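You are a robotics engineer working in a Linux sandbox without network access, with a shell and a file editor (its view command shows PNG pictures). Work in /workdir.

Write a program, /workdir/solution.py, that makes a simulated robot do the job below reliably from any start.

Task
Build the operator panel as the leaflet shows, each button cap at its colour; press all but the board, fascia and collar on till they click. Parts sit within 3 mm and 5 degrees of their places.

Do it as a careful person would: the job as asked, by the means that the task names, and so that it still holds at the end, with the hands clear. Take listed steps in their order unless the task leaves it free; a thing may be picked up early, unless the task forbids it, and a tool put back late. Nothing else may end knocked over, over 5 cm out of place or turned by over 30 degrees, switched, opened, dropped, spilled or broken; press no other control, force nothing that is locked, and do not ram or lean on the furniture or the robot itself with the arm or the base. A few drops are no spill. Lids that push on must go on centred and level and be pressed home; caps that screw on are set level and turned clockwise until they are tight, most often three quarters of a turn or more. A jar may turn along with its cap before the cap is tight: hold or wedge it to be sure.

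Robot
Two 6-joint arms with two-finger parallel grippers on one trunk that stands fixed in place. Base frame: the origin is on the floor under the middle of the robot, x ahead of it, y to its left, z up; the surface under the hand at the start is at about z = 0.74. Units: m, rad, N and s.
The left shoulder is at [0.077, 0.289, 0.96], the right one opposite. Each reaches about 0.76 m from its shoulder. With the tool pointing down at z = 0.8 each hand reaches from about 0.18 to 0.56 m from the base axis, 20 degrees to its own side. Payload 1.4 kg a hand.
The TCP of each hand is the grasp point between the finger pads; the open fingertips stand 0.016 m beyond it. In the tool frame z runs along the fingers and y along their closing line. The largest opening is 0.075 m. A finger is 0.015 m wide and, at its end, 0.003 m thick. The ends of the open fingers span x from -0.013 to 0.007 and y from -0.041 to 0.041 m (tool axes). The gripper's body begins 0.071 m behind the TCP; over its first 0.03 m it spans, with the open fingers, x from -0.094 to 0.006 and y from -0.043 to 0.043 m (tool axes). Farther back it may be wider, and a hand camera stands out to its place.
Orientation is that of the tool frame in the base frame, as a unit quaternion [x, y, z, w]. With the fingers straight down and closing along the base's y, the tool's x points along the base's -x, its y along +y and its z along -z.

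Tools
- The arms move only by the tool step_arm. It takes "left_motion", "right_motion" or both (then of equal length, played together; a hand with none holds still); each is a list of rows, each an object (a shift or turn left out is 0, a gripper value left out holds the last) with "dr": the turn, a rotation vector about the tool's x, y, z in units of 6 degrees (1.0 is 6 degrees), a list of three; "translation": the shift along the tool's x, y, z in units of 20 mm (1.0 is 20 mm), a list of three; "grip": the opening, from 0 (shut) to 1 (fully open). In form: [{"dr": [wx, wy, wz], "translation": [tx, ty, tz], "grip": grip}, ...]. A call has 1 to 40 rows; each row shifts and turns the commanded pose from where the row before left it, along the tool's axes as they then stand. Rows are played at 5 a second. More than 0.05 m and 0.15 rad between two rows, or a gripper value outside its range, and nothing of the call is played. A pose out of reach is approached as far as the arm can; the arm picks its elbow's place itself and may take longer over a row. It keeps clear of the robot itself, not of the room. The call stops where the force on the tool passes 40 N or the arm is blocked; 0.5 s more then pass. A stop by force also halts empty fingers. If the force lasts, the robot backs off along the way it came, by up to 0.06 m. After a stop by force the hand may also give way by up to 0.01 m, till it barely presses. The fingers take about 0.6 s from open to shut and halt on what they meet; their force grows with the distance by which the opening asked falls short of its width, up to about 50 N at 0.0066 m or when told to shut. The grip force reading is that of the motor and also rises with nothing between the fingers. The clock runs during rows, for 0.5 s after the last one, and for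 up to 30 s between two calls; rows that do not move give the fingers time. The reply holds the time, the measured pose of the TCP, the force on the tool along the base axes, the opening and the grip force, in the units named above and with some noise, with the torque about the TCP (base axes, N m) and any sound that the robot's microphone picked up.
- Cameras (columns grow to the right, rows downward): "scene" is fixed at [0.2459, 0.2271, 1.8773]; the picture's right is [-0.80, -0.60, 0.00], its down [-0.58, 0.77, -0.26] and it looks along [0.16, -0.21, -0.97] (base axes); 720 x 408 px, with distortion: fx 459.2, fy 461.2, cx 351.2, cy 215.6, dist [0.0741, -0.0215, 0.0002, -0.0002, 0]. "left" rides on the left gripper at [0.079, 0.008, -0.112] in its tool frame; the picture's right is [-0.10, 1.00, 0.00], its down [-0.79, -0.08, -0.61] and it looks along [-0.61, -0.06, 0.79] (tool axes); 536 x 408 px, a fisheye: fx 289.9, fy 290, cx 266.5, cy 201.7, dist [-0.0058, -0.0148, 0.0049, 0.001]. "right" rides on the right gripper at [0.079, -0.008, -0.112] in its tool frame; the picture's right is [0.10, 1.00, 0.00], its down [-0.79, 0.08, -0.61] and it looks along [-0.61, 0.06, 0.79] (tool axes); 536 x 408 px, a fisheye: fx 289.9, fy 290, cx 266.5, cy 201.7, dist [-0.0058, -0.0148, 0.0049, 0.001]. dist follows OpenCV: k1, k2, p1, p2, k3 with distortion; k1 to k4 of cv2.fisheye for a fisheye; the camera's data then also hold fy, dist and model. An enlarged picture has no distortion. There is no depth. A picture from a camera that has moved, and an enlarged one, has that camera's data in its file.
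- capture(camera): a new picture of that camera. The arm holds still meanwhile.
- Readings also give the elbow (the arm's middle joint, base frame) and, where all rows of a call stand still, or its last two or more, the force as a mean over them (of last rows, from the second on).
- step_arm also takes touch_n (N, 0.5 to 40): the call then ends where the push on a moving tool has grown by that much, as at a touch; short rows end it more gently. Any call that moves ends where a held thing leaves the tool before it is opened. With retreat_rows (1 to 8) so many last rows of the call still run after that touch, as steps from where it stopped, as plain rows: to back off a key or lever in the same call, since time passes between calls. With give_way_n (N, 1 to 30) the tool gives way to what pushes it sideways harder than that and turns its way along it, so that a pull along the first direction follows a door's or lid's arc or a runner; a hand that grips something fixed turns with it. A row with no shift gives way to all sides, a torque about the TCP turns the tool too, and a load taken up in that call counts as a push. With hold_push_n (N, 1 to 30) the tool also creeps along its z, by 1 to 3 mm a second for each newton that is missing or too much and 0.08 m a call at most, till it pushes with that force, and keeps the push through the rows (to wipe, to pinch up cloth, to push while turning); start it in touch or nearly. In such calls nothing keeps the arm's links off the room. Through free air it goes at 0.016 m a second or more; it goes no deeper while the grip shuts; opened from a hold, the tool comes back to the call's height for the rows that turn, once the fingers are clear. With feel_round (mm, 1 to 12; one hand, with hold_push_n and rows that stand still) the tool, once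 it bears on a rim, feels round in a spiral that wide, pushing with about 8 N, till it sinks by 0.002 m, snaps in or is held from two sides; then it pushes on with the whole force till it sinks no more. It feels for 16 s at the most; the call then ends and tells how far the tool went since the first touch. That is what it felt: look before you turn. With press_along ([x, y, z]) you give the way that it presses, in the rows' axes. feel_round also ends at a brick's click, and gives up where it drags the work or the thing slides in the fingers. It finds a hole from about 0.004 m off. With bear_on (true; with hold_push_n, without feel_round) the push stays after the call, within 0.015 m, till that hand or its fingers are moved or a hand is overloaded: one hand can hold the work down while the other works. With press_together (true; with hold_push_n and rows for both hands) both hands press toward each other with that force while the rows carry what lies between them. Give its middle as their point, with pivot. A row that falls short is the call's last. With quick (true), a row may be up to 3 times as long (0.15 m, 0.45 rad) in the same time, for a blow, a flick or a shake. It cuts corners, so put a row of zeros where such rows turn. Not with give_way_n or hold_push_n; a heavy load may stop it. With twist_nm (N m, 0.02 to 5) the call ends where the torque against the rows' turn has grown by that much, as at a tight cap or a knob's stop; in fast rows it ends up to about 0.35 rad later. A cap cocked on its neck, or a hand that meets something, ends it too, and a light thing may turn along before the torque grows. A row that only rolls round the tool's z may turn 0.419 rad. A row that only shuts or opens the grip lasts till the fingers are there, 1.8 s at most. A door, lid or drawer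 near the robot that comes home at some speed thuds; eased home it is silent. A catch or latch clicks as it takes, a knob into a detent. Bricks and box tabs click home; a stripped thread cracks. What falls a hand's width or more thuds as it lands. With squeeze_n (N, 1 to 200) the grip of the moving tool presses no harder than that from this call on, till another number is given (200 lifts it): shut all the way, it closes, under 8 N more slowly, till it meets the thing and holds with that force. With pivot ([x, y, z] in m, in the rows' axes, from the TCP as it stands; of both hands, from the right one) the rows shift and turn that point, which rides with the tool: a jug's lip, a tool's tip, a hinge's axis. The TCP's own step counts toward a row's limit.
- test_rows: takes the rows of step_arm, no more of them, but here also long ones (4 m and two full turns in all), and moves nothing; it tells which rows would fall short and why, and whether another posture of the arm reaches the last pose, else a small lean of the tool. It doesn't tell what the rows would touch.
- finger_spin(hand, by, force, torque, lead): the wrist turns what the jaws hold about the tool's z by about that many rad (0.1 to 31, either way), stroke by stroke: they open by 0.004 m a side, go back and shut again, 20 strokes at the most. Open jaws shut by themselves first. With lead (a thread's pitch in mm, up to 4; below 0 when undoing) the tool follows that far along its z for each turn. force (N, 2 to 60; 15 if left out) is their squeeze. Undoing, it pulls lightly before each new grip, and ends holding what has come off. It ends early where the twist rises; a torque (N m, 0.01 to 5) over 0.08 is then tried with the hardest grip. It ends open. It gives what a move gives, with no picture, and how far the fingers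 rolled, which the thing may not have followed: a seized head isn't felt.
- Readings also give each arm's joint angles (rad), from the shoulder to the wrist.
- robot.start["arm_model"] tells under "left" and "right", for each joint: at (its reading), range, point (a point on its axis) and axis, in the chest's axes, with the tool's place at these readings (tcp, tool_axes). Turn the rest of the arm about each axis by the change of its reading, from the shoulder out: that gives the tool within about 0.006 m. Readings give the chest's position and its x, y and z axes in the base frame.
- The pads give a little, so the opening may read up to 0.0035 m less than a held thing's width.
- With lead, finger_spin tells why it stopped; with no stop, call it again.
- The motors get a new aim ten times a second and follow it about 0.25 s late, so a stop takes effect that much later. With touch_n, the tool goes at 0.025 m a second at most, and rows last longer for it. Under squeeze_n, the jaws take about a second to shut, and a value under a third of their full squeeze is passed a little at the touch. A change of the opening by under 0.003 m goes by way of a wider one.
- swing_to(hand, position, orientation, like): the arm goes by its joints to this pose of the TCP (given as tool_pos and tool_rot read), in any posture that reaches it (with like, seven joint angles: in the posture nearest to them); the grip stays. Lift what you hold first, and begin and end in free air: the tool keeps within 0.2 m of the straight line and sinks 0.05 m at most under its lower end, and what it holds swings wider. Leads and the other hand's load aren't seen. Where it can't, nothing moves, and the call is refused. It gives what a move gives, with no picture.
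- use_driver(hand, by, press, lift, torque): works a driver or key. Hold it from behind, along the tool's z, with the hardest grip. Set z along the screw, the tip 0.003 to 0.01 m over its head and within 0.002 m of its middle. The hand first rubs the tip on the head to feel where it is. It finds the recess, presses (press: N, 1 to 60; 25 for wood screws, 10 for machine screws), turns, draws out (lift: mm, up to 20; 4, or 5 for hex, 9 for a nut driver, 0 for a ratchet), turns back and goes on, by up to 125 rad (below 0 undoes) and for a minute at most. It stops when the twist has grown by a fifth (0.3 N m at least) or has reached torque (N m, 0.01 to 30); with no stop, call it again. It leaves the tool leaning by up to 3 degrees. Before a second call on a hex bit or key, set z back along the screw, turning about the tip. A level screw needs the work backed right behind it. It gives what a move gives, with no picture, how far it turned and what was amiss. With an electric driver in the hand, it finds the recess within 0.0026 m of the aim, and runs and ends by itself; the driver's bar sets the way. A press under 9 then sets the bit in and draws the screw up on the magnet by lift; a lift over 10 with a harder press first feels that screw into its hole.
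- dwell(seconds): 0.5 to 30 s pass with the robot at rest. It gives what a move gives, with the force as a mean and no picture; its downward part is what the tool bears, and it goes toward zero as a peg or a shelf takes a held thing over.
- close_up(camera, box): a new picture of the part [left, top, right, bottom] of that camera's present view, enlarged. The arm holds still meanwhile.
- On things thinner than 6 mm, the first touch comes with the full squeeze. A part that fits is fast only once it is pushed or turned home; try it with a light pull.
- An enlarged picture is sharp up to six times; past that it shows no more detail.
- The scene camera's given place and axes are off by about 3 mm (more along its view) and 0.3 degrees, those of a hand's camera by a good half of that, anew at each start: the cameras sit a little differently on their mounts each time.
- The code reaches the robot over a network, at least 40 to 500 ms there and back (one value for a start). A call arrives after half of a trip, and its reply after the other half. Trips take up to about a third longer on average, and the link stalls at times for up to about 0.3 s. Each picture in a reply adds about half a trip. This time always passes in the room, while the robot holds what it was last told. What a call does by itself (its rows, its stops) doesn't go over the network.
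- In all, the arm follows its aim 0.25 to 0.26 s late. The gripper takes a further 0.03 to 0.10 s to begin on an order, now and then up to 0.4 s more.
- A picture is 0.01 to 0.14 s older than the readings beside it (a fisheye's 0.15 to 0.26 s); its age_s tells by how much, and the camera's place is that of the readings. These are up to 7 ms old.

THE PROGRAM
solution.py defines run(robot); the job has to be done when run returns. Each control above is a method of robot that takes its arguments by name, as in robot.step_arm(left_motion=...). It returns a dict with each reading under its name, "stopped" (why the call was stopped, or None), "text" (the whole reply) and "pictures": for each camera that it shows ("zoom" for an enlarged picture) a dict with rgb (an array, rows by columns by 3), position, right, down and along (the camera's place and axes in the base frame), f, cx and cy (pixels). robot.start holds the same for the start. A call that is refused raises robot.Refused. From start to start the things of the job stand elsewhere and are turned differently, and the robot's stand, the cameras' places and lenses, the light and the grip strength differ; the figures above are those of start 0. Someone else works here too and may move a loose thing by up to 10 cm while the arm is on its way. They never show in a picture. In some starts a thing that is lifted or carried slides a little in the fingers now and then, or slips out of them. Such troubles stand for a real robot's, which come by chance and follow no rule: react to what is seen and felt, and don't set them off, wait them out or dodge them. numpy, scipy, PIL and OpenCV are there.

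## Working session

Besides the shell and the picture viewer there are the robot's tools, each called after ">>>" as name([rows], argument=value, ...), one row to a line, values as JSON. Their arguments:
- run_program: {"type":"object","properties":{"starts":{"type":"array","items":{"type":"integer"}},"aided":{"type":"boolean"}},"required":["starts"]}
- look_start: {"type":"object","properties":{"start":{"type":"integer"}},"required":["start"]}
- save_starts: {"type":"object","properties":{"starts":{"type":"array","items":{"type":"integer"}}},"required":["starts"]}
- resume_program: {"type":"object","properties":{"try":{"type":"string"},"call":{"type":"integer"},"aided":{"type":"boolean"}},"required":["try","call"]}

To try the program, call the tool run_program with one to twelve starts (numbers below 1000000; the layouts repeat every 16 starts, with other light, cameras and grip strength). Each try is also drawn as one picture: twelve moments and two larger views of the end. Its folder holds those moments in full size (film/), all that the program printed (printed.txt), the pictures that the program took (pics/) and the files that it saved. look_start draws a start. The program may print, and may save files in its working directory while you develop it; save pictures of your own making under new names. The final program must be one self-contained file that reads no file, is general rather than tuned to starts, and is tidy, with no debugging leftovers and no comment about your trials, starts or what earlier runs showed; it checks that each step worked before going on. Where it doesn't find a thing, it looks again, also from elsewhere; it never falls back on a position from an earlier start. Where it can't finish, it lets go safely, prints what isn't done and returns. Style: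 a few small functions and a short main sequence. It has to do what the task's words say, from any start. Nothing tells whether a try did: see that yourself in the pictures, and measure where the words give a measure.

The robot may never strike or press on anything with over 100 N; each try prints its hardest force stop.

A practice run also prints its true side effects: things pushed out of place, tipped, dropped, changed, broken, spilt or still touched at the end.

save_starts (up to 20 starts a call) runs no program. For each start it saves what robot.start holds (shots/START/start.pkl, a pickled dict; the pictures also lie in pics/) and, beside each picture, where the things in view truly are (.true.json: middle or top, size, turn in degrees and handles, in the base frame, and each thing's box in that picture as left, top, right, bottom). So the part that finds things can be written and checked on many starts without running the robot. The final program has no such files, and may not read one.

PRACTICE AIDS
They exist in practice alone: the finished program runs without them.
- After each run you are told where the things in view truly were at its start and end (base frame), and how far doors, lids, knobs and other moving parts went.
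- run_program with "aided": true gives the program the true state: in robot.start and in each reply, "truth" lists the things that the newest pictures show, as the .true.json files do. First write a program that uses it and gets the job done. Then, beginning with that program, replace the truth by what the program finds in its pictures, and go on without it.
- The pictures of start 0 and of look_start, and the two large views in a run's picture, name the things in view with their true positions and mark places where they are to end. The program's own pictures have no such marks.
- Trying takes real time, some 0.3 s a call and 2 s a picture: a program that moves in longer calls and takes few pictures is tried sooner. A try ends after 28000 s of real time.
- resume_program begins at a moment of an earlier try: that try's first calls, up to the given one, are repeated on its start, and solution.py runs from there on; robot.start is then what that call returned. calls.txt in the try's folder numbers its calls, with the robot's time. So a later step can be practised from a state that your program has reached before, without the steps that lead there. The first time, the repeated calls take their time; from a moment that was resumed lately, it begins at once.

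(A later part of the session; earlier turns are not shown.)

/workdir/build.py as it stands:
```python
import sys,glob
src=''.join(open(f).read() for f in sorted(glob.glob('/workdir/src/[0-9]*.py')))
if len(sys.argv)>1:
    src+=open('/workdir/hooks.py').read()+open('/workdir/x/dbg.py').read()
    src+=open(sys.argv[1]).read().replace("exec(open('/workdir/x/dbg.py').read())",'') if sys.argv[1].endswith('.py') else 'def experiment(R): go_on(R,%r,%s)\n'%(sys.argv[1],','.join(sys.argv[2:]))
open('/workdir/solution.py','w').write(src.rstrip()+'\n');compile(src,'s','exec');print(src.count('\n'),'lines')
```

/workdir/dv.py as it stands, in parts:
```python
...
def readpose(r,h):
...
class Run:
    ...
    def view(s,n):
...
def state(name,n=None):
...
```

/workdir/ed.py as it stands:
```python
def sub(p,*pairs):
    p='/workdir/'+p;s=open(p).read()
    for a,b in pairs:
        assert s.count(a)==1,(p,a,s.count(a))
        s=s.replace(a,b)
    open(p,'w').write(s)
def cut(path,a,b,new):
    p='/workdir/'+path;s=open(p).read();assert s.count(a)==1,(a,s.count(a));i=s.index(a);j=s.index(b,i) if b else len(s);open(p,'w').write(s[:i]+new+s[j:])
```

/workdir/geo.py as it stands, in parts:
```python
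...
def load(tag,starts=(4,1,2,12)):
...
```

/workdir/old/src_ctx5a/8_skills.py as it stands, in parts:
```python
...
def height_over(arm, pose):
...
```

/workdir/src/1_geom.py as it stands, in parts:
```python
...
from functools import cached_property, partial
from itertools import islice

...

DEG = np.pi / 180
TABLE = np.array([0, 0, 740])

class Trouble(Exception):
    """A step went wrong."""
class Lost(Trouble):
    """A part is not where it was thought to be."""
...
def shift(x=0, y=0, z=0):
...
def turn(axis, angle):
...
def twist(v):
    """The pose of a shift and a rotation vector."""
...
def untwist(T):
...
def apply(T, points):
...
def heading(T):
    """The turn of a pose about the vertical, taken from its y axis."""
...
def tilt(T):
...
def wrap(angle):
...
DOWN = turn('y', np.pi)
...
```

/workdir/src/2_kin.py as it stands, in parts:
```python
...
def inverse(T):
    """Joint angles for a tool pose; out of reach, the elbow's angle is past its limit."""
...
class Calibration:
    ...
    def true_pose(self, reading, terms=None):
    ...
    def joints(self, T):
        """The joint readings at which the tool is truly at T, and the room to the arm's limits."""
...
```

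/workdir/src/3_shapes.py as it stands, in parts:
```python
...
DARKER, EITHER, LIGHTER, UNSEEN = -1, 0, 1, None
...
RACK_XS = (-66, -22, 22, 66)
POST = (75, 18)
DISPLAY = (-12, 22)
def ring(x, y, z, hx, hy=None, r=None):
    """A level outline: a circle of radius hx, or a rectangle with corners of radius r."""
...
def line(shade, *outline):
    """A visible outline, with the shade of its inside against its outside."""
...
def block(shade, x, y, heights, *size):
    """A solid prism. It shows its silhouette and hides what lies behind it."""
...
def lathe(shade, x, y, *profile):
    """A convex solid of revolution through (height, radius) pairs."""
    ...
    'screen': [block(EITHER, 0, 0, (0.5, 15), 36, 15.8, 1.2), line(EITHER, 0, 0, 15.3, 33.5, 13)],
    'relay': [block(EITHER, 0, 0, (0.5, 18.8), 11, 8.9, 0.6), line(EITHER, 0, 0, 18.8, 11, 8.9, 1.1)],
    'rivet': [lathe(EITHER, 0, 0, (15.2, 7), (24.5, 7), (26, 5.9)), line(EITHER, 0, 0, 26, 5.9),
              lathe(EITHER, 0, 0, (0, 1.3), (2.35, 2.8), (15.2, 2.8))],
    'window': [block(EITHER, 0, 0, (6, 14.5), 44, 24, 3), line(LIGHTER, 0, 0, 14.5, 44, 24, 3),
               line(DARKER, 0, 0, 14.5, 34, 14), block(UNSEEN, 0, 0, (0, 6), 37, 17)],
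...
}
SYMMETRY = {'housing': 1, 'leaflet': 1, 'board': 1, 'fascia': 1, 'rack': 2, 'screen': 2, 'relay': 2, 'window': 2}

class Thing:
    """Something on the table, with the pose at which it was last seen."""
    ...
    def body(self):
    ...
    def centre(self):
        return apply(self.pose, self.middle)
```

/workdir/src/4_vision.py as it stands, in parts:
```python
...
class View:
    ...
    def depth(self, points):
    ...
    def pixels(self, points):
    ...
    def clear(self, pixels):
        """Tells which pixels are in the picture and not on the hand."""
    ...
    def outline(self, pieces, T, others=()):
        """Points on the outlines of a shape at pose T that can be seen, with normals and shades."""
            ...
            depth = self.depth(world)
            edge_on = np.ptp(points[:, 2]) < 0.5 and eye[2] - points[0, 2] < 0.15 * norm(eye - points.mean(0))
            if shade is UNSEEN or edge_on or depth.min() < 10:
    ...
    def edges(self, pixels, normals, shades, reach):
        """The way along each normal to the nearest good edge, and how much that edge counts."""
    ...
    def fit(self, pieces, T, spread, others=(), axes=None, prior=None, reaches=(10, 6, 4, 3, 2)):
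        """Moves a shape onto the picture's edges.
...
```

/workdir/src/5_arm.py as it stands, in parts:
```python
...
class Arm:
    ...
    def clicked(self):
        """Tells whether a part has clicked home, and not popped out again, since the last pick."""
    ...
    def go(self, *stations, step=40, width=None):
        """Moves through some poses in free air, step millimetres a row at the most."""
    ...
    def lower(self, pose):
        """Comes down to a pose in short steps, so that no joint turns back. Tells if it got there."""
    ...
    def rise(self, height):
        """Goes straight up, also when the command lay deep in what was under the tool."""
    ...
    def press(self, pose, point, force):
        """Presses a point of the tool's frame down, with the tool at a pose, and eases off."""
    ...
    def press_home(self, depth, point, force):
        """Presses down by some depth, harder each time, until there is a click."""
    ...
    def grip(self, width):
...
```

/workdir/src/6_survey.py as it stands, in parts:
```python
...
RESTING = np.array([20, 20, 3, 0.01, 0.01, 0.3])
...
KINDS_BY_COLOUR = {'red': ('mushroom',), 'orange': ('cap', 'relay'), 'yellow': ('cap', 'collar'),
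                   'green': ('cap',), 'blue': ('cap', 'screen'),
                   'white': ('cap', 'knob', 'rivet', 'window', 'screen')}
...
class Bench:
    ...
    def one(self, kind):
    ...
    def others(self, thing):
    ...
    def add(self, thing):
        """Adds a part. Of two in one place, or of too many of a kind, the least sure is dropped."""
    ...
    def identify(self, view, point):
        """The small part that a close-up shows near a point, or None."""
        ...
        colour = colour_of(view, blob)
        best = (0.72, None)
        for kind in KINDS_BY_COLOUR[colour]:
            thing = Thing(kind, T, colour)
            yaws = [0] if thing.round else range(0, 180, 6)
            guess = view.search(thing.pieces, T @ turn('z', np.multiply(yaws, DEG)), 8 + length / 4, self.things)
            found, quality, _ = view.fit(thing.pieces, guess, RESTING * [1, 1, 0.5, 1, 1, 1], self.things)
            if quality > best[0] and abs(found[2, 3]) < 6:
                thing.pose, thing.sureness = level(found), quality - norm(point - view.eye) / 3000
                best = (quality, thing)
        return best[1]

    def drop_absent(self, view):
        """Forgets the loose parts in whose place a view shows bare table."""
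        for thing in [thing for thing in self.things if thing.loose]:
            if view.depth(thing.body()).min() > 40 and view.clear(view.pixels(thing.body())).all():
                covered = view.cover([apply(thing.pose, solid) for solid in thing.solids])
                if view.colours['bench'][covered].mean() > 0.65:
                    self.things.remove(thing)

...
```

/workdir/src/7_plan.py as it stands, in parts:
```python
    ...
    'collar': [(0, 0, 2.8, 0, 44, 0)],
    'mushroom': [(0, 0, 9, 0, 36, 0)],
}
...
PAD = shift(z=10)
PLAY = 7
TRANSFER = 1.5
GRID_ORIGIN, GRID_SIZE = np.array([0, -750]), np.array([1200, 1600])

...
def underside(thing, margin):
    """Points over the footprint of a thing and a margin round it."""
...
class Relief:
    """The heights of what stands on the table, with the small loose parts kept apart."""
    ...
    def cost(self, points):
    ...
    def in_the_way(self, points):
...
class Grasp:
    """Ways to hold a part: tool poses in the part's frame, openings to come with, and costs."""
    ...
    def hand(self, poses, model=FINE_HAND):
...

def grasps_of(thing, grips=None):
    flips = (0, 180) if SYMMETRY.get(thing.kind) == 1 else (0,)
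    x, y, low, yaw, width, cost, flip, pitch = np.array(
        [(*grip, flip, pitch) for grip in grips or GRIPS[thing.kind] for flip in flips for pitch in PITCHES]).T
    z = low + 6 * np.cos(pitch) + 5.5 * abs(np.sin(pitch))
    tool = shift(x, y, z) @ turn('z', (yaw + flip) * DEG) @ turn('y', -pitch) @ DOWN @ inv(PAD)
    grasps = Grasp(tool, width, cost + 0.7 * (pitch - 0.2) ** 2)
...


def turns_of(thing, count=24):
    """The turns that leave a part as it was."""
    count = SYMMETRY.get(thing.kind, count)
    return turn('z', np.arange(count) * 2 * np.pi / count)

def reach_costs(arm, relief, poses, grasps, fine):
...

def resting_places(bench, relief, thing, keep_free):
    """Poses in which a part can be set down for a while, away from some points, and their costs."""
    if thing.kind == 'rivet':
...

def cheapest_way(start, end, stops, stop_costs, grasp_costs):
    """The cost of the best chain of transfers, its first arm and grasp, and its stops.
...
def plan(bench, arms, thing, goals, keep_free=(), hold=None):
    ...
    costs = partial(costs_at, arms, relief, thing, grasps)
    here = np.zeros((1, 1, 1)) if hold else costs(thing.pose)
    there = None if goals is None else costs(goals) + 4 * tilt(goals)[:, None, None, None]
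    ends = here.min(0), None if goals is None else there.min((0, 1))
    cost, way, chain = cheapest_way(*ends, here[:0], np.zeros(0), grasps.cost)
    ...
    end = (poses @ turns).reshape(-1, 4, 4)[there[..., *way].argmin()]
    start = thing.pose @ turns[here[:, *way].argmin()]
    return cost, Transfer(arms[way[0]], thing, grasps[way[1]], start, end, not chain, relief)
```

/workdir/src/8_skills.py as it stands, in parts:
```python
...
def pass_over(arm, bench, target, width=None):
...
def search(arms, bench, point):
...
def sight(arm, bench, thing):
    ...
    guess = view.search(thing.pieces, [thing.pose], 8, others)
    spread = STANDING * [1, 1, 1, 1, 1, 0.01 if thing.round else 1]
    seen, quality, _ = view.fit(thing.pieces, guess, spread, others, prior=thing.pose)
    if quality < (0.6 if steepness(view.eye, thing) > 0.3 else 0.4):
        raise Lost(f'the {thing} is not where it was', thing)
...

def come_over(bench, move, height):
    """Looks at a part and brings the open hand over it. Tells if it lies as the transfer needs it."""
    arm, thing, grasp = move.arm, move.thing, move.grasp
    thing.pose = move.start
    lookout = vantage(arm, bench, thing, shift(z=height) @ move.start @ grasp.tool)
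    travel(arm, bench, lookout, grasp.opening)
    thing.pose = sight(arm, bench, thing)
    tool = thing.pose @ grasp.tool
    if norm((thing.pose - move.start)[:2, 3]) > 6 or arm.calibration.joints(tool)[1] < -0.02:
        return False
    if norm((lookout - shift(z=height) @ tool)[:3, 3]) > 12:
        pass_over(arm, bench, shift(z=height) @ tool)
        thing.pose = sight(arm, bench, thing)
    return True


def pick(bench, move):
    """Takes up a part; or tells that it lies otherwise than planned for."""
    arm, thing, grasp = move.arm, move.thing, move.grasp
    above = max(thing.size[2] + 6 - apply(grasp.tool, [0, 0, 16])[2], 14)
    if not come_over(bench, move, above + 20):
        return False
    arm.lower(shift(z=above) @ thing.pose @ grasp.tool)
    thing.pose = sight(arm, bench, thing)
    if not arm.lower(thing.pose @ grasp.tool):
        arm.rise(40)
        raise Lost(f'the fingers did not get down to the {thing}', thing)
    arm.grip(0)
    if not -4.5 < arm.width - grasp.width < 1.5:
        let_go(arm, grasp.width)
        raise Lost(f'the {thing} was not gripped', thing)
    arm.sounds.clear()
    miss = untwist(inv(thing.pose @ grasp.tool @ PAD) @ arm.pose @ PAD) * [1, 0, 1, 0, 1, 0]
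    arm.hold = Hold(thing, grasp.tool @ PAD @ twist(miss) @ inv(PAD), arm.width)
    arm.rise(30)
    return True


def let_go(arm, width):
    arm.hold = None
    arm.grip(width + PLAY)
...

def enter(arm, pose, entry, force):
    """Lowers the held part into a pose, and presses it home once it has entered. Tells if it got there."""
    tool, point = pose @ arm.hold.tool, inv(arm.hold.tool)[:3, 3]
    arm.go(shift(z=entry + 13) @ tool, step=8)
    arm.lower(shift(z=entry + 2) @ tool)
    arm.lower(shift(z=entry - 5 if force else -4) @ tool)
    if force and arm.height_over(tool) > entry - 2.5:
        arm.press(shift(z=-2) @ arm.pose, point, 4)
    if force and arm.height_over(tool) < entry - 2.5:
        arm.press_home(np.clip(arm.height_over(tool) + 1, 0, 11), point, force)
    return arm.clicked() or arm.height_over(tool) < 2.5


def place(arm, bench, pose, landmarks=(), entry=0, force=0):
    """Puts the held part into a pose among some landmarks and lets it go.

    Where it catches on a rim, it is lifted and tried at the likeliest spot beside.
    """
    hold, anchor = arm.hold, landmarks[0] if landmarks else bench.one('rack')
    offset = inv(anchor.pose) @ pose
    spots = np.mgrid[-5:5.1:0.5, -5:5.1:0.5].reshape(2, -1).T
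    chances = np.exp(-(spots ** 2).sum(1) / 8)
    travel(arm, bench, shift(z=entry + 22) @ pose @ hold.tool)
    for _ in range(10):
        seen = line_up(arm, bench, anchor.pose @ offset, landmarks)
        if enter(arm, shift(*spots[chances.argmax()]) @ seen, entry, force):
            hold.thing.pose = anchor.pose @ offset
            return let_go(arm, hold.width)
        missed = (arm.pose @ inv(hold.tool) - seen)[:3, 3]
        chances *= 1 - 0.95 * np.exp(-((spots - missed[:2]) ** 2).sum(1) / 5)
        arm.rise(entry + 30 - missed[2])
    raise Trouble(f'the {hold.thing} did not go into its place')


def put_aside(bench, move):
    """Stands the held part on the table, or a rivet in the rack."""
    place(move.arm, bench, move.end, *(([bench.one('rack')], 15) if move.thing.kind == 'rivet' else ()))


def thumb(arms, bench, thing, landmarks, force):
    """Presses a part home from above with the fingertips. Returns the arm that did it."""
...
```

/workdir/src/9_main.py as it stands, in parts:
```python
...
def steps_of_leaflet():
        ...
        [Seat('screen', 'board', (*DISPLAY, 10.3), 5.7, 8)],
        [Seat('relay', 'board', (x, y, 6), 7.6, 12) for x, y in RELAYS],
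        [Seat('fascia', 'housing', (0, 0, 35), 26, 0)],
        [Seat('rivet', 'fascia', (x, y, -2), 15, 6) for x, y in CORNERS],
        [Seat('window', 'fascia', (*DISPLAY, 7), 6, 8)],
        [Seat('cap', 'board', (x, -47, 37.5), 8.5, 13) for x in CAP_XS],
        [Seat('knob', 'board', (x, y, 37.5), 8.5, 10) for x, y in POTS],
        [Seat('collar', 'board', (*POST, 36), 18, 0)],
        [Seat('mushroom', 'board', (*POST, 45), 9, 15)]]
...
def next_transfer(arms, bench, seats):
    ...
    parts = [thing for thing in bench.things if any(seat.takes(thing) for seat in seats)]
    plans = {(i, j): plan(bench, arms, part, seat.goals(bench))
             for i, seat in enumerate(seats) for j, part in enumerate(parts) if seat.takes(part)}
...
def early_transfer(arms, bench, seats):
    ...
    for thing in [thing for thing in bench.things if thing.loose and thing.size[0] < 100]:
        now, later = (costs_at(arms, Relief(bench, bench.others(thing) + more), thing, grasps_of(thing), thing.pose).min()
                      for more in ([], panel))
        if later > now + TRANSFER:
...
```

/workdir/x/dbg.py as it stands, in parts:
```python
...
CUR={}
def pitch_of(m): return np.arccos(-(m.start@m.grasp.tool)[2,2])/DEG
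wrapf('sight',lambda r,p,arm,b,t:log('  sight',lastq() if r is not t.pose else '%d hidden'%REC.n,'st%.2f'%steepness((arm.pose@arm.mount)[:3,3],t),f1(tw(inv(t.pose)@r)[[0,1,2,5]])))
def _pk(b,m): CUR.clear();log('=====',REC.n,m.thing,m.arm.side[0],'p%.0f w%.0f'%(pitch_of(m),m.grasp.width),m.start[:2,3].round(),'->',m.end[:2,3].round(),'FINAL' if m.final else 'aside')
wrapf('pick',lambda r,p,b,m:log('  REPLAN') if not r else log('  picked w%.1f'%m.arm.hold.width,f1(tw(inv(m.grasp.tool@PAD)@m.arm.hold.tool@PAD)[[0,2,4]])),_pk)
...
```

```bash
cd /workdir; cat > t30.py <<'E'
from dv import *
import collections
out=collections.defaultdict(list)
for d in sorted(glob.glob('runs/02[356]_*')):
    r=Run(d[5:])
    for f in r.fits:
        if f['caller']=='sight' and f['q']>.8 and f['kind'] not in('board','fascia'):
            v=r.view(f['n']);t=Thing(f['kind'],f['T']);O=[Thing(*o) for o in f['others']]
            T,q,_=v.fit(t.pieces,f['T'],np.array([10,10,10,.003,.003,.001 if t.round else .1]),O,reaches=(4,3,2,2))
            st=steepness(v.eye,t);out[f['kind']].append((st,T[2,3],T[2,3]/st/norm(v.eye-t.centre())*100,f['T'][2,3]))
for k,v in out.items():
    v=np.array(v);print(k,len(v),end=': ')
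    for a,b in((0,.5),(.5,.7),(.7,.8),(.8,1)):
        m=(v[:,0]>=a)&(v[:,0]<b)
        if m.any(): print('st<%.1f n%d z %.1f±%.1f (%.1f%%)'%(b,m.sum(),v[m,1].mean(),v[m,1].std(),v[m,2].mean()),end=' | ')
    print()
E
python t30.py
```

```text
screen 15: st<0.5 n3 z 0.4±0.2 (0.7%) | st<0.7 n5 z 0.2±0.4 (0.3%) | st<0.8 n2 z -0.9±0.1 (-0.7%) | st<1.0 n5 z 0.9±0.9 (0.7%) | 
relay 45: st<0.5 n4 z 0.8±0.3 (1.2%) | st<0.7 n17 z 0.7±0.6 (0.8%) | st<0.8 n12 z 0.1±0.8 (0.1%) | st<1.0 n12 z 0.3±0.9 (0.2%) | 
rivet 61: st<0.5 n5 z -1.0±0.8 (-1.4%) | st<0.7 n12 z -0.8±1.2 (-0.8%) | st<0.8 n10 z -0.6±0.8 (-0.4%) | st<1.0 n34 z -0.2±0.7 (-0.2%) | 
window 16: st<0.7 n7 z 0.8±0.4 (0.8%) | st<0.8 n5 z 0.9±0.4 (0.7%) | st<1.0 n4 z 0.9±0.6 (0.6%) | 
cap 84: st<0.5 n2 z 2.2±0.3 (3.7%) | st<0.7 n20 z 1.6±0.8 (1.6%) | st<0.8 n42 z 2.7±7.2 (2.1%) | st<1.0 n20 z 4.0±10.3 (2.7%) | 
knob 24: st<0.5 n5 z 1.8±1.6 (2.8%) | st<0.7 n7 z 1.6±0.4 (1.6%) | st<0.8 n7 z 2.1±0.3 (1.7%) | st<1.0 n5 z 2.0±0.3 (1.3%) | 
collar 8: st<0.5 n1 z 1.0±0.0 (1.3%) | st<0.7 n4 z 0.6±0.2 (0.6%) | st<0.8 n2 z 0.6±0.6 (0.5%) | st<1.0 n1 z 1.3±0.0 (0.9%) | 
mushroom 9: st<0.5 n3 z -0.3±1.3 (-0.4%) | st<0.7 n3 z 0.0±1.4 (-0.1%) | st<0.8 n3 z 0.2±1.0 (0.1%) | 
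```

```bash
cd /workdir; cat > t31.py <<'E'
from dv import *
import collections
runs=[Run(d[5:]) for d in sorted(glob.glob('runs/02[356]_*'))]
def dist(P,poly):
    a=poly;b=np.roll(poly,-1,0);d=b-a;n=d[:,::-1]*[1,-1];n/=norm(n,axis=1,keepdims=True)+1e-9
    return ((P[:,None]-a)*n).sum(2).max(1)
def study(kind,make,p0,count=16):
    data=[]
    for r in runs:
        for f in r.fits:
            if f['caller']=='sight' and f['q']>.85 and f['kind']==kind and abs(f['k']['prior'][2,3])<3: data.append((r,f))
    data=data[::max(1,len(data)//count)];V=[(r.view(f['n']),f['T'],[Thing(*o) for o in f['others']]) for r,f in data];p=np.array(p0,float)
    for it in range(2):
        obs=[];S=make(*p)
        for v,T,O in V:
            T=v.fit(S,T,np.array([10,10,10,.003,.003,.001 if kind not in SYMMETRY else .1]),O,reaches=(4,3,2))[0];G=[]
            for k in range(len(S)):
                only=[(a,b if j==k else None,c) for j,(a,b,c) in enumerate(S)]
                P,n,sh=v.outline(only,T,O)
                if len(P)<3: G.append(np.zeros((0,2)));continue
                uv=v.pixels(apply(T,P));way,w=v.edges(uv,n,sh,5);G.append((uv+n*way[:,None])[w>.3])
            obs.append((v,T,G))
        def res(x):
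            S=make(*x[:len(p)]);o=[(x[:len(p)]-p0)*.5]
            for (v,T,G),d in zip(obs,x[len(p):].reshape(-1,3)):
                T=shift(*d)@T;o.append([T[2,3]/.7]);mm=v.depth(T[:3,3])/v.f
                for (pts,_,_),g in zip(S,G):
                    uv=v.pixels(apply(T,pts));uv=uv[cv2.convexHull(np.float32(uv),returnPoints=False).ravel()]
                    uv=uv[norm(uv-np.roll(uv,1,0),axis=1)>1e-3]
                    if len(g): e=dist(g,uv)*mm/.1;o.append(np.sign(e)*np.sqrt(np.log1p(e*e))*.4)
            return np.concatenate(o)
        s=least_squares(res,np.r_[p,np.zeros(3*len(obs))],max_nfev=15);p=s.x[:len(p)]
    print(kind,len(V),np.array(p0),'->',p,'z',np.mean([T[2,3]+d[2] for (v,T,G),d in zip(obs,s.x[len(p):].reshape(-1,3))]).round(2))
rnd=lambda z0,r,z1,z2,r2:[lathe(0,0,0,(z0,r),(z1,r),(z2,r2)),line(0,0,0,z2,r2)]
study('knob',rnd,[.4,10.9,16.6,17.8,10])
study('cap',rnd,[.3,9,14.7,16,8])
study('rivet',lambda z0,r,z1,z2,r2:[lathe(0,0,0,(z0,r),(z1,r),(z2,r2)),line(0,0,0,z2,r2),lathe(0,0,0,(0,1.3),(2.35,2.8),(15.2,2.8))],[15.2,7,24.5,26,5.9])
study('relay',lambda z0,z1,a,b,c:[block(0,0,0,(z0,z1),a,b,.6),line(0,0,0,z1,a-c,b-c,1.1)],[.5,18.8,11,8.9,0])
study('collar',lambda z0,z1,a,b:[block(0,0,0,(z0,z1),a),line(1,0,0,z1,a),line(-1,0,0,z1,b)],[.5,8.8,22,8.7])
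study('window',lambda z0,z1,a,b,c,d:[block(0,0,0,(z0,z1),a,b,3),line(1,0,0,z1,a,b,3),line(-1,0,0,z1,c,d)],[6,14.5,44,24,34,14])
E
time python t31.py; python - <<'E'
import json,glob
for f in glob.glob('/workdir/shots/0/pics/*.true.json'):
    print({t['name']:t['size'] for t in json.load(open(f))['things'] if 'knob' in t['name'] or 'mush' in t['name'] or 'cap' in t['name']})
E
```

```text
knob 23 [ 0.4 10.9 16.6 17.8 10. ] -> [ 0.85 11.06 16.11 18.44 10.09] z 0.01
cap 17 [ 0.3  9.  14.7 16.   8. ] -> [ 0.7   9.05 15.37 16.67  8.06] z 0.02
rivet 20 [15.2  7.  24.5 26.   5.9] -> [15.31  7.02 24.38 26.01  5.85] z -0.0
relay 22 [ 0.5 18.8 11.   8.9  0. ] -> [ 1.23 19.31 10.98  8.91  0.01] z 0.02
collar 8 [ 0.5  8.8 22.   8.7] -> [ 1.47  9.7  21.97  8.46] z 0.05
window 16 [ 6.  14.5 44.  24.  34.  14. ] -> [ 6.37 14.97 44.14 24.07 34.04 14.07] z 0.03
{'green button cap': [0.018, 0.018, 0.016], 'blue button cap': [0.018, 0.018, 0.016], 'white button cap': [0.018, 0.018, 0.016], 'orange button cap': [0.018, 0.018, 0.016], 'yellow button cap': [0.018, 0.018, 0.016]}
{'green button cap': [0.018, 0.018, 0.016], 'blue button cap': [0.018, 0.018, 0.016], 'white button cap': [0.018, 0.018, 0.016], 'orange button cap': [0.018, 0.018, 0.016], 'yellow button cap': [0.018, 0.018, 0.016]}
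{'green button cap': [0.018, 0.018, 0.016], 'blue button cap': [0.018, 0.018, 0.016], 'white button cap': [0.018, 0.018, 0.016], 'orange button cap': [0.018, 0.018, 0.016], 'yellow button cap': [0.018, 0.018, 0.016]}
real	1m41.827s
user	1m56.389s
sys	0m0.435s
```

```bash
cd /workdir; cat > t32.py <<'E'
from dv import *
r=Run(sys.argv[1]);a,b=int(sys.argv[2]),int(sys.argv[3]);arms,B,_=state(sys.argv[1]);prev=None
for n,nm,k,rep in r.calls:
    if nm=='step_arm' and a-8<=n<=b:
        arm=arms['right_motion' in k];R=readpose(rep,arm.side);T=arm.calibration.true_pose(R)
        if prev is not None and n>=a:
            C=prev
            for row in k[arm.side+'_motion']: C=C@twist(np.r_[np.multiply(row.get('translation',[0]*3),20),np.multiply(row.get('dr',[0]*3),6*DEG)])
            iv=lambda X:inverse(inv(arm.calibration.base)@X)
            print(n,len(k[arm.side+'_motion']),'at',T[:3,3].round(1),'ask',(C-prev)[:3,3].round(1),'got',(R-prev)[:3,3].round(1),'dq ask',((iv(C)-iv(prev))/DEG).round(1),'got',((iv(R)-iv(prev))/DEG).round(1))
        prev=R
E
python t32.py 026_start32 799 837
```

```text
799 22 at [504.  126.2 107.2] ask [ 19.8 316.7  59.6] got [ 19.9 318.2  66.8] dq ask [ 29.4  33.9 -76.4  40.9  -3.   -5.1] got [ 29.5  33.8 -77.8  42.1  -3.2  -4.8]
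802 3 at [505.5 125.1  94.6] ask [  0.7  -0.6 -15.5] got [  1.5  -1.1 -12.6] dq ask [-0.1  1.2  1.  -1.6 -0.  -0.6] got [-0.2  0.4  2.  -2.3  0.  -0.6]
803 3 at [504.5 126.3  89.2] ask [-0.5  1.3 -6.8] got [-1.1  1.3 -5.6] dq ask [ 0.1  1.1 -0.9  0.2 -0.  -0. ] got [ 0.2  1.  -1.   0.4  0.   0. ]
804 2 at [504.7 125.6  81.5] ask [ 0.6  0.1 -3.9] got [ 0.2 -0.6 -7.7] dq ask [-0.   0.2  0.5 -0.8 -0.1 -0. ] got [-0.1  0.5  0.6 -0.8 -0.   0. ]
805 2 at [505.5 127.1  79.6] ask [ 0.3  0.8 -3.5] got [ 0.8  1.5 -1.8] dq ask [ 0.  -0.1  1.1 -1.4 -0.1 -0.1] got [ 0.   0.1  0.4 -1.   0.  -0.1]
806 3 at [506.6 127.8  78.8] ask [-0.5 -0.7 -5.4] got [ 1.1  0.7 -0.7] dq ask [ 0.  -0.   1.2 -1.1 -0.1  0. ] got [-0.  -0.1  0.5 -0.8  0.   0.1]
807 3 at [506.8 128.7  78.3] ask [-1.6 -1.4 -4.7] got [ 0.2  0.9 -0.4] dq ask [ 0.   0.1  0.7 -0.3 -0.1 -0.1] got [ 0.1 -0.2  0.6 -0.7 -0.3 -0.2]
808 3 at [506.9 128.4  78. ] ask [-1.8 -2.3 -4.3] got [ 0.1 -0.3 -0.2] dq ask [-0.1  0.2  0.2  0.4  0.1  0.2] got [-0.  -0.3  0.7 -0.6  0.1  0.1]
809 20 at [506.7 129.2  77.7] ask [-0.  0. -2.] got [-0.2  0.8 -0.3] dq ask [ 0.   0.1  0.3 -0.4 -0.  -0. ] got [ 0.1  0.3 -0.5  0.3 -0.1  0.2]
810 5 at [502.9 125.6  95.9] ask [ 0.1 -0.4 31.4] got [-3.8 -3.7 17.6] dq ask [-0.  -0.7 -5.8  6.5  0.   0. ] got [ 0.   0.1 -4.9  6.6 -0.1 -0. ]
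813 2 at [503.1 123.5  82.6] ask [ 1.4  0.3 -5.4] got [  0.2  -2.  -13.4] dq ask [-0.1 -0.8  3.2 -3.2  0.  -0.2] got [-0.2  0.   2.9 -2.7  0.1 -0.1]
814 3 at [506.1 125.8  79.5] ask [ 1.8  2.8 -4.1] got [ 3.   2.3 -2.7] dq ask [ 0.  -0.2  1.9 -2.8  0.  -0.1] got [-0.1 -0.2  1.5 -2.5  0.  -0. ]
815 3 at [505.8 127.1  78.9] ask [-1.2  0.5 -5.8] got [-0.3  1.3 -0.4] dq ask [ 0.1  0.2  1.  -1.1 -0.  -0. ] got [ 0.1 -0.5  1.4 -1.4  0.  -0. ]
816 3 at [505.6 127.3  78.4] ask [-0.9 -0.8 -5.4] got [-0.2  0.2 -0.5] dq ask [ 0.   0.7 -0.4  0.3 -0.  -0. ] got [ 0.1 -0.3  0.7 -0.7 -0.1 -0. ]
817 3 at [507.  127.7  78.1] ask [-0.7 -1.  -4.9] got [ 1.4  0.4 -0.4] dq ask [-0.   1.  -1.1  1.   0.1  0. ] got [-0.1  1.2 -2.5  1.7  0.2  0. ]
818 20 at [507.  127.9  78. ] ask [-0.  0. -2.] got [0.  0.2 0. ] dq ask [ 0.   0.1  0.3 -0.4 -0.  -0. ] got [ 0.  -0.3  0.8 -0.7 -0.  -0.1]
819 5 at [504.8 126.8  99.9] ask [ 0.1 -0.4 30.7] got [-2.2 -1.3 21.6] dq ask [-0.  -0.7 -5.6  6.3  0.   0. ] got [ 0.   0.4 -6.2  7.   0.1  0. ]
822 3 at [502.1 123.5  81.9] ask [-0.3 -0.7 -8.8] got [ -2.7  -3.  -18.3] dq ask [ 0.  -1.3  4.8 -4.1 -0.2  0.1] got [ 0.  -0.3  4.5 -3.4 -0.2 -0. ]
823 3 at [504.6 126.6  78.7] ask [ 2.2  3.4 -3.7] got [ 2.5  3.1 -2.7] dq ask [ 0.1 -0.3  2.  -3.   0.   0. ] got [ 0.  -0.7  2.7 -3.6  0.   0.1]
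824 3 at [506.5 127.7  80.4] ask [-0.3  0.4 -5.1] got [1.9 1.  1.8] dq ask [ 0.   0.6 -0.1 -0.2  0.  -0. ] got [-0.1 -0.  -0.1 -0.4  0.1 -0. ]
825 3 at [506.1 128.6  78.5] ask [-2.2 -0.6 -6.9] got [-0.4  0.9 -1.9] dq ask [ 0.1  0.6  0.   0.2 -0.  -0. ] got [ 0.1  0.3 -0.1 -0.2 -0.   0. ]
826 20 at [506.5 129.6  78.4] ask [-0.  0. -2.] got [0.4 1.  0. ] dq ask [ 0.   0.1  0.3 -0.4 -0.  -0. ] got [ 0.1  0.3 -0.6  0.2 -0.2 -0. ]
827 5 at [504.8 127.1  99.7] ask [ 0.1 -0.3 30.2] got [-1.7 -2.7 21. ] dq ask [-0.  -0.7 -5.5  6.2  0.   0. ] got [-0.  -0.3 -4.6  5.9 -0.1 -0.1]
830 3 at [502.1 124.3  83.8] ask [-0.5 -0.8 -8.6] got [ -2.7  -2.5 -16.2] dq ask [-0.1 -0.8  3.7 -3.2  0.2  0.1] got [-0.  -0.2  3.7 -2.8  0.2  0.1]
831 3 at [505.3 128.   83.4] ask [ 2.5  2.7 -2.6] got [3.2 3.6 0.1] dq ask [-0.   0.2  0.7 -1.8  0.1 -0.1] got [ 0.  -0.1  0.9 -2.2 -0.1  0. ]
832 2 at [506.4 127.9  86.5] ask [-0.7 -0.9 -2.7] got [ 1.1 -0.2  3.1] dq ask [-0.1  0.3 -0.2  0.3  0.1 -0.1] got [-0.2  0.  -0.7  0.6  0.3 -0. ]
833 3 at [503.2 126.4  78.3] ask [-1.8 -0.7 -5.8] got [-3.2 -1.3 -8.4] dq ask [ 0.1  0.3  0.5 -0.2 -0.1 -0.1] got [ 0.2  0.   1.5 -0.8 -0.2 -0.1]
834 3 at [505.9 128.4  79.2] ask [ 1.3  0.7 -4.4] got [2.7 1.9 1.1] dq ask [-0.1  0.6 -0.  -0.7  0.1 -0. ] got [-0.2  0.3 -0.5 -0.4  0.5  0.1]
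835 3 at [505.9 129.6  78.5] ask [-1.4 -1.2 -5.5] got [ 0.   1.2 -0.6] dq ask [ 0.1  0.2  0.5 -0.3 -0.4 -0.1] got [ 0.1 -0.2  0.6 -0.8 -0.3 -0.2]
836 3 at [506.1 129.4  77.8] ask [-1.4 -2.4 -4.9] got [ 0.2 -0.2 -0.7] dq ask [-0.   0.4 -0.1  0.6 -0.2  0.1] got [-0.   0.3 -0.5  0.4 -0.1 -0. ]
837 20 at [506.3 129.8  77.6] ask [-0.  0. -2.] got [ 0.2  0.4 -0.2] dq ask [ 0.   0.1  0.3 -0.4 -0.  -0. ] got [ 0.1  0.5 -0.9  0.7 -0.2  0. ]
```

```bash
cd /workdir; cp -r src old/src_ctx6b; cat > e1.py <<'E'
from ed import *
cut('src/3_shapes.py',"    'relay': [block","    'rivet': [lathe","""    'relay': [block(EITHER, 0, 0, (1, 19.3), 11, 8.9, 0.6), line(EITHER, 0, 0, 19.3, 11, 8.9, 1.1)],
""")
cut('src/3_shapes.py',"    'window': [block","    'mushroom': [","""    'window': [block(EITHER, 0, 0, (6.4, 15), 44.1, 24.05, 3), line(LIGHTER, 0, 0, 15, 44.1, 24.05, 3),
               line(DARKER, 0, 0, 15, 34, 14), block(UNSEEN, 0, 0, (0.5, 6.4), 37, 17)],
    'cap': [lathe(EITHER, 0, 0, (0.7, 9.05), (15.3, 9.05), (16.6, 8.05)), line(EITHER, 0, 0, 16.6, 8.05),
            line(DARKER, 0, 0, 0.7, 3.3)],
    'knob': [lathe(EITHER, 0, 0, (0.8, 11.05), (16.2, 11.05), (18.4, 10.1)), line(EITHER, 0, 0, 18.4, 10.1),
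             line(DARKER, 0, 0, 0.8, 3.7)],
    'collar': [block(EITHER, 0, 0, (1.2, 9.6), 22), line(LIGHTER, 0, 0, 9.6, 22), line(DARKER, 0, 0, 9.6, 8.5)],
""")
sub('src/3_shapes.py',
("""        return apply(self.pose, self.middle)
""",'''        return apply(self.pose, self.middle)

    @property
    def tipped(self):
        """The quarter turns from upright: 1 for a part on its side, 2 for one upside down."""
        return round(tilt(self.pose) / QUARTER)

    def rest(self, quarters):
        """The part's pose over a place on the table when it is tipped by some quarter turns."""
        return shift(z=self.size[(2, 0, 2)[quarters]] / 2) @ turn('y', quarters * QUARTER) @ shift(*-self.middle)

    def settle(self):
        """Takes the part to have come to rest on the table from about its present pose."""
        yaw = np.arctan2(self.pose[1, 2], self.pose[0, 2]) if self.tipped == 1 else heading(self.pose)
        self.pose = shift(*self.centre()[:2]) @ turn('z', yaw) @ self.rest(self.tipped)
'''),
("SYMMETRY = {","TOPPLERS = ('rivet', 'cap', 'knob')\nSYMMETRY = {"))
sub('src/1_geom.py',("DEG = np.pi / 180\n","DEG, QUARTER = np.pi / 180, np.pi / 2\n"))
sub('src/4_vision.py',("eye[2] - points[0, 2] < 0.15 * norm(eye - points.mean(0))","abs(eye[2] - points[0, 2]) < 0.15 * norm(eye - points.mean(0))"))
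cut('src/6_survey.py',"        best = (0.72, None)","    def drop_absent",'''        best = (0.72, None)
        for kind, quarters in product(KINDS_BY_COLOUR[colour], range(3)):
            if quarters and kind not in TOPPLERS:
                continue
            thing = Thing(kind, T, colour)
            yaws = np.arange(0, 360, 12) if quarters == 1 else np.arange(0, 1 if thing.round else 180, 6)
            guesses = T @ turn('z', yaws * DEG) @ thing.rest(quarters)
            guess = view.search(thing.pieces, guesses, 8 + length / 4, self.things)
            thing.pose, quality, _ = view.fit(thing.pieces, guess, RESTING * [1, 1, 0.5, 1, 1, 1], self.things,
                                              axes=guess @ inv(thing.rest(quarters)))
            quality -= 0.06 * (quarters > 0)
            if quality > best[0] and abs(thing.body()[:, 2].min()) < 6:
                thing.settle()
                thing.sureness = quality - norm(point - view.eye) / 3000
                best = (quality, thing)
        return best[1]

''')
sub('src/1_geom.py',("import islice","import islice, product"))
sub('src/7_plan.py',
("""def grasps_of(thing, grips=None):
""",'''def finger_reach(pitch):
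    """How far the fingertips' lowest corner lies under the pads."""
    return 6 * abs(np.cos(pitch)) + 5.5 * abs(np.sin(pitch))


def tipping_grasps(thing):
    """Grasps from all round a toppled part that keep the fingers off the table, also a quarter turn on."""
    pitch = np.arange(-180, 180, 5) * DEG
    foot = 17 if thing.kind == 'rivet' else 2.5
    z = np.where(np.cos(pitch) > 0, foot + finger_reach(pitch), thing.size[2] - 2.5 - finger_reach(pitch))
    x = -np.sign(np.sin(pitch)) * np.maximum(2.5 + finger_reach(pitch + QUARTER) - thing.size[0] / 2, 0)
    tool = shift(x, 0, z) @ turn('y', -pitch) @ DOWN @ inv(PAD)
    return Grasp(tool, np.full(len(pitch), thing.size[0]), np.zeros(len(pitch)))


def grasps_of(thing, grips=None):
    if thing.tipped:
        return tipping_grasps(thing)
'''),
("""    z = low + 6 * np.cos(pitch) + 5.5 * abs(np.sin(pitch))
    tool = shift(x, y, z) @""","""    tool = shift(x, y, low + finger_reach(pitch)) @"""),
("    count = SYMMETRY.get(thing.kind, count)\n","    count = 2 if thing.tipped else SYMMETRY.get(thing.kind, count)\n"))
cut('src/7_plan.py',"def resting_places","def cheapest_way",'''def resting_places(bench, relief, thing, quarters, keep_free=()):
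    """Poses, tipped by some quarter turns, in which a part can be set down away from some points; and their costs."""
    yaws = np.arange(0, 1 if thing.round and not thing.tipped else 360 / SYMMETRY.get(thing.kind, 1), 20) * DEG
    if thing.kind == 'rivet' and not quarters:
        x, yaw = (a.ravel() for a in np.meshgrid(RACK_XS, yaws))
        poses = bench.one('rack').pose @ shift(x, 0, 2.5) @ turn('z', yaw)
        return poses, relief.cost(apply(poses, ring(0, 0, 20, 5)))
    big = thing.size[0] > 100
    x, y, yaw = (a.ravel() for a in np.meshgrid(np.arange(200, 680, 24), np.arange(-420, 540, 24), yaws))
    poses = shift(x, y) @ turn('z', yaw)
    poses = poses[np.isfinite(relief.cost(apply(poses, ring(0, 0, 0.5, *thing.size[:2] / 2 + 8))))]
    if len(keep_free):
        poses = poses[KDTree(keep_free[:, :2]).query(poses[:, :2, 3])[0] > norm(thing.size[:2]) / 2 + 15]
    costs = relief.cost(apply(poses, underside(thing, 8 if big else 30 if thing.tipped else 16)))
    costs += norm(poses[:, :2, 3] - bench.one('housing').pose[:2, 3], axis=1) / 1000
    keep = np.argsort(costs, kind='stable')[:min(np.isfinite(costs).sum(), 4000)]
    keep = np.random.default_rng(0).permutation(keep)[:2000 if big else 700]
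    return poses[keep] @ thing.rest(quarters), costs[keep]


class Transfer:
    """One arm takes a part in some grasp to a pose; room is the space that takes.

    The grasp is meant for the part as it lies after a turn about its own axis.
    """

    def __init__(self, arm, thing, grasp, turn_first, end, final, relief):
        self.arm, self.thing, self.grasp, self.end, self.final = arm, thing, grasp, end, final
        self.turn, self.start = turn_first, thing.pose @ turn_first
        points = np.vstack([*grasp.hand(np.array([self.start, end]) @ grasp.tool), apply(end, underside(thing, 8))])
        self.room, self.blockers = points[points[:, 2] < 35], relief.in_the_way(points)


def costs_at(arms, relief, thing, grasps, poses, fine=True):
    """The costs of having a part at some poses, by its turn, the arm and the grasp (last axes)."""
    turned = poses[..., None, :, :] @ turns_of(thing, 24 if fine else 12)
    return np.stack([reach_costs(arm, relief, turned, grasps, fine) for arm in arms], -2)


def pick_costs(arms, relief, thing, grasps):
    """The turns at which a part can be taken up, and their costs by turn, arm and grasp.

    At a pinch, a small box is taken askew, and the closing fingers square it.
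    """
    skews, extra = np.zeros(1), np.zeros(1)
    if thing.tipped == 2:
        skews, extra = np.arange(0, 180, 15), np.zeros(12)
    elif thing.kind in ('relay', 'screen', 'window'):
        skews, extra = np.array([0, -SKEW, SKEW]), np.array([0, 2.5, 2.5])
    skews = turn('z', skews * DEG)
    costs = costs_at(arms, relief, thing, grasps, thing.pose @ skews) + extra[:, None, None, None]
    return (skews[:, None] @ turns_of(thing)).reshape(-1, 4, 4), np.concatenate(costs)


''')
sub('src/7_plan.py',
("PLAY = 7\n","PLAY = 7\nSKEW = 12\n"),
("""    here = np.zeros((1, 1, 1)) if hold else costs(thing.pose)
    there = None if goals is None else costs(goals) + 4 * tilt(goals)[:, None, None, None]
""","""    starts, here = (turns, np.zeros((1, 1, 1))) if hold else pick_costs(arms, relief, thing, grasps)
    there = None if goals is None else costs(goals) + abs(wrap(4 * tilt(goals)))[:, None, None, None]
"""),
("resting_places(bench, relief, thing, keep_free)\n","resting_places(bench, relief, thing, thing.tipped, keep_free)\n"),
("""    start = thing.pose @ turns[here[:, *way].argmin()]
    return cost, Transfer(arms[way[0]], thing, grasps[way[1]], start, end, not chain, relief)""",
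'''    return cost, Transfer(arms[way[0]], thing, grasps[way[1]], starts[here[:, *way].argmin()], end, not chain, relief)


def plan_righting(bench, arms, thing):
    """The next transfer toward turning a toppled part a quarter turn back.

    On the table it may be let go somewhat short of that, as it settles by itself.
    """
    goals, costs = resting_places(bench, Relief(bench, bench.others(thing)), thing, thing.tipped - 1)
    goals = goals[costs < costs.min(initial=np.inf) + TRANSFER][:200]
    if thing.kind != 'rivet' or thing.tipped == 2:
        goals = np.concatenate([goals @ shift(*thing.middle) @ turn('y', lean * DEG) @ shift(*-thing.middle)
                                for lean in (-20, -10, 10, 20)])
        goals = shift(z=1.5 - apply(goals, thing.points)[..., 2].min(1)) @ goals
    _, move = plan(bench, arms, thing, goals) if len(goals) else (np.inf, None)
    if not move:
        raise Trouble(f'the {thing} cannot be stood up again')
    move.final = False
    return move
'''))
sub('src/8_skills.py',
("""    spread = STANDING * [1, 1, 1, 1, 1, 0.01 if thing.round else 1]
    seen, quality, _ = view.fit(thing.pieces, guess, spread, others, prior=thing.pose)
""","""    spread = STANDING * [1, 1, 1, 1, 1, 0.01 if thing.round and thing.tipped != 1 else 1]
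    ground = thing.pose @ inv(thing.rest(thing.tipped))
    seen, quality, _ = view.fit(thing.pieces, guess, spread, others, axes=ground, prior=thing.pose)
"""))
cut('src/8_skills.py',"def come_over","def let_go",'''def come_over(bench, move, height):
    """Looks at a part and brings the open hand over it. Tells if it lies as the transfer needs it."""
    arm, thing, tool = move.arm, move.thing, move.turn @ move.grasp.tool
    askew = not thing.round and abs(move.turn[0, 1]) > 0.1
    lookout = vantage(arm, bench, thing, shift(z=height) @ thing.pose @ tool)
    travel(arm, bench, lookout, move.grasp.opening + 4 * askew)
    thing.pose = sight(arm, bench, thing)
    if norm((thing.pose - move.start)[:2, 3]) > 6 or arm.calibration.joints(thing.pose @ tool)[1] < -0.02:
        return False
    hover = shift(z=height) @ thing.pose @ tool
    if norm((lookout - hover)[:3, 3]) > 12:
        pass_over(arm, bench, hover)
        thing.pose = sight(arm, bench, thing)
    return True


def pick(bench, move):
    """Takes up a part; or tells that it lies otherwise than planned for."""
    arm, thing, grasp = move.arm, move.thing, move.grasp
    above = max(thing.body()[:, 2].max() + 6 - apply(move.start @ grasp.tool, [0, 0, 16])[2], 14)
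    if not come_over(bench, move, above + 20):
        return False
    arm.lower(shift(z=above) @ thing.pose @ move.turn @ grasp.tool)
    thing.pose = sight(arm, bench, thing)
    tool = thing.pose @ move.turn @ grasp.tool
    if not arm.lower(tool):
        arm.rise(40)
        raise Lost(f'the fingers did not get down to the {thing}', thing)
    arm.grip(0)
    if not -4.5 < arm.width - grasp.width < 1.5:
        let_go(arm, grasp.width)
        raise Lost(f'the {thing} was not gripped', thing)
    arm.sounds.clear()
    miss = untwist(inv(tool @ PAD) @ arm.pose @ PAD) * [1, 0, 1, 0, 1, 0]
    arm.hold = Hold(thing, grasp.tool @ PAD @ twist(miss) @ inv(PAD), arm.width)
    arm.rise(30)
    return True


''')
cut('src/8_skills.py',"def enter(","def thumb",'''def enter(arm, pose, entry, force):
    """Lowers the held part into a pose, and presses it home once it has entered. Tells if it got there."""
    tool, point = pose @ arm.hold.tool, inv(arm.hold.tool)[:3, 3]
    inside = shift(z=entry - 5 if force else -4) @ tool
    arm.go(shift(z=entry + 13) @ tool, step=8)
    arm.lower(shift(z=entry + 2) @ tool)
    arm.lower(inside)
    if entry and arm.hold.thing.size[0] < 100 and arm.height_over(tool) > (entry - 2.5 if force else 2.5):
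        arm.press(shift(z=-2) @ arm.pose, point, 4)
        if not force:
            arm.lower(inside)
    if force and arm.height_over(tool) < entry - 2.5:
        arm.press_home(np.clip(arm.height_over(tool) + 1, 0, 11), point, force)
    return arm.clicked() or arm.height_over(tool) < (2.5 if entry else 4)


def place(arm, bench, pose, landmarks=(), entry=0, force=0):
    """Puts the held part into a pose among some landmarks and lets it go.

    Where it catches on a rim, it is lifted and tried at the likeliest spot beside.
    """
    hold, anchor = arm.hold, landmarks[0] if landmarks else bench.one('rack')
    offset = inv(anchor.pose) @ pose
    spots = np.mgrid[-5:5.1:0.5, -5:5.1:0.5].reshape(2, -1).T
    chances = np.exp(-(spots ** 2).sum(1) / 8)
    for _ in range(10):
        aside = shift(*spots[chances.argmax()])
        travel(arm, bench, aside @ shift(z=entry + 22) @ anchor.pose @ offset @ hold.tool)
        seen = line_up(arm, bench, anchor.pose @ offset, landmarks)
        if enter(arm, aside @ seen, entry, force):
            hold.thing.pose = anchor.pose @ offset
            return let_go(arm, hold.width)
        missed = (arm.pose @ inv(hold.tool) - seen)[:3, 3]
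        chances *= 1 - 0.95 * np.exp(-((spots - missed[:2]) ** 2).sum(1) / 5)
        arm.rise(entry + 30 - missed[2])
    raise Trouble(f'the {hold.thing} did not go into its place')


def put_aside(bench, move):
    """Sets the held part on the table, or an upright rivet in the rack."""
    if move.thing.kind == 'rivet' and tilt(move.end) < 0.5:
        place(move.arm, bench, move.end, [bench.one('rack')], 15)
    else:
        place(move.arm, bench, move.end)
        move.thing.settle()


''')
sub('src/9_main.py',
("(x, y, 6), 7.6, 12)","(x, y, 5.4), 7.6, 12)"),("(*DISPLAY, 7), 6, 8)","(*DISPLAY, 6.4), 6, 8)"),
("(x, -47, 37.5), 8.5, 13)","(x, -47, 36.9), 8.5, 13)"),("(x, y, 37.5), 8.5, 10)","(x, y, 36.9), 8.5, 10)"),("(*POST, 36), 18, 0)","(*POST, 35.2), 18, 0)"),
("""    plans = {(i, j)""","""    for part in parts:
        if part.tipped:
            return None, cleared(arms, bench, plan_righting(bench, arms, part))
    plans = {(i, j)"""),
("""        now, later = (costs_at(arms, Relief(bench, bench.others(thing) + more), thing, grasps_of(thing), thing.pose).min()
""","""        now, later = (pick_costs(arms, Relief(bench, bench.others(thing) + more), thing, grasps_of(thing))[1].min()
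"""))
sub('x/dbg.py',("def pitch_of(m): return np.arccos(-(m.start@m.grasp.tool)[2,2])/DEG","def pitch_of(m,T=None):\n    T=(m.start if T is None else T)@m.grasp.tool;return np.arctan2(T[2,0]*-1,-T[2,2])/DEG"),
("'FINAL' if m.final else 'aside')","'FINAL' if m.final else 'aside',*(['tipped',m.thing.tipped,'-> p%.0f tilt %.0f'%(pitch_of(m,m.end),tilt(m.end)/DEG)] if m.thing.tipped else []),*(['SKEW'] if not m.thing.round and abs(m.turn[0,1])>.1 else []))"))
E
python e1.py; cat > t33.py <<'E'
from dv import *
import time
r=Run('026_start36');arms,B,_=state('026_start36',481);p=np.array([434,319,12.])
for n,v in r.views.items():
    if 481<=n<600 and v['caller']=='look<scan':
        t0=time.time();t=B.identify(r.view(n),p);print(n,t and (t.kind,t.tipped,t.pose[:3,3].round(1),round(t.sureness,2)),round(time.time()-t0,1))
        if t: keep=t
B.add(keep)
def pit(T): return np.arctan2(-T[2,0],-T[2,2])/DEG
while keep.tipped:
    t0=time.time();m=plan_righting(B,arms,keep);print(m.arm.side,'p%.0f -> p%.0f'%(pit(m.start@m.grasp.tool),pit(m.end@m.grasp.tool)),m.end[:3,3].round(),'tilt',tilt(m.end)/DEG,m.blockers,round(time.time()-t0,1))
    keep.pose=m.end;keep.settle()
E
python t33.py
```

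```text
488 ('rivet', 2, array([437. , 318.6,  26. ]), np.float64(0.77)) 1.7
492 ('rivet', 2, array([437.2, 318.3,  26. ]), np.float64(0.64)) 1.5
496 ('rivet', 2, array([435.6, 319.9,  26. ]), np.float64(0.57)) 1.1
500 None 0.9
504 None 1.3
508 ('rivet', 2, array([438.3, 319.3,  26. ]), np.float64(0.74)) 1.7
516 None 1.2
524 ('rivet', 2, array([438. , 319.1,  26. ]), np.float64(0.7)) 1.4
528 ('rivet', 2, array([440. , 318.7,  26. ]), np.float64(0.65)) 1.2
549 None 0.0
561 ('rivet', 2, array([439.4, 318. ,  26. ]), np.float64(0.8)) 1.1
566 ('rivet', 2, array([437.9, 321.4,  26. ]), np.float64(0.69)) 0.7
left p50 -> p-30 [258. 452.  13.] tilt 100.0 [] 5.0
left p-10 -> p-10 [428. 344.   7.] tilt 90.0 [] 0.9
left p50 -> p-40 [246. 101.   2.] tilt 0.0 [] 0.7
```

```bash
cd /workdir; python build.py 026_start36 481 1
```

```text
1944 lines
```

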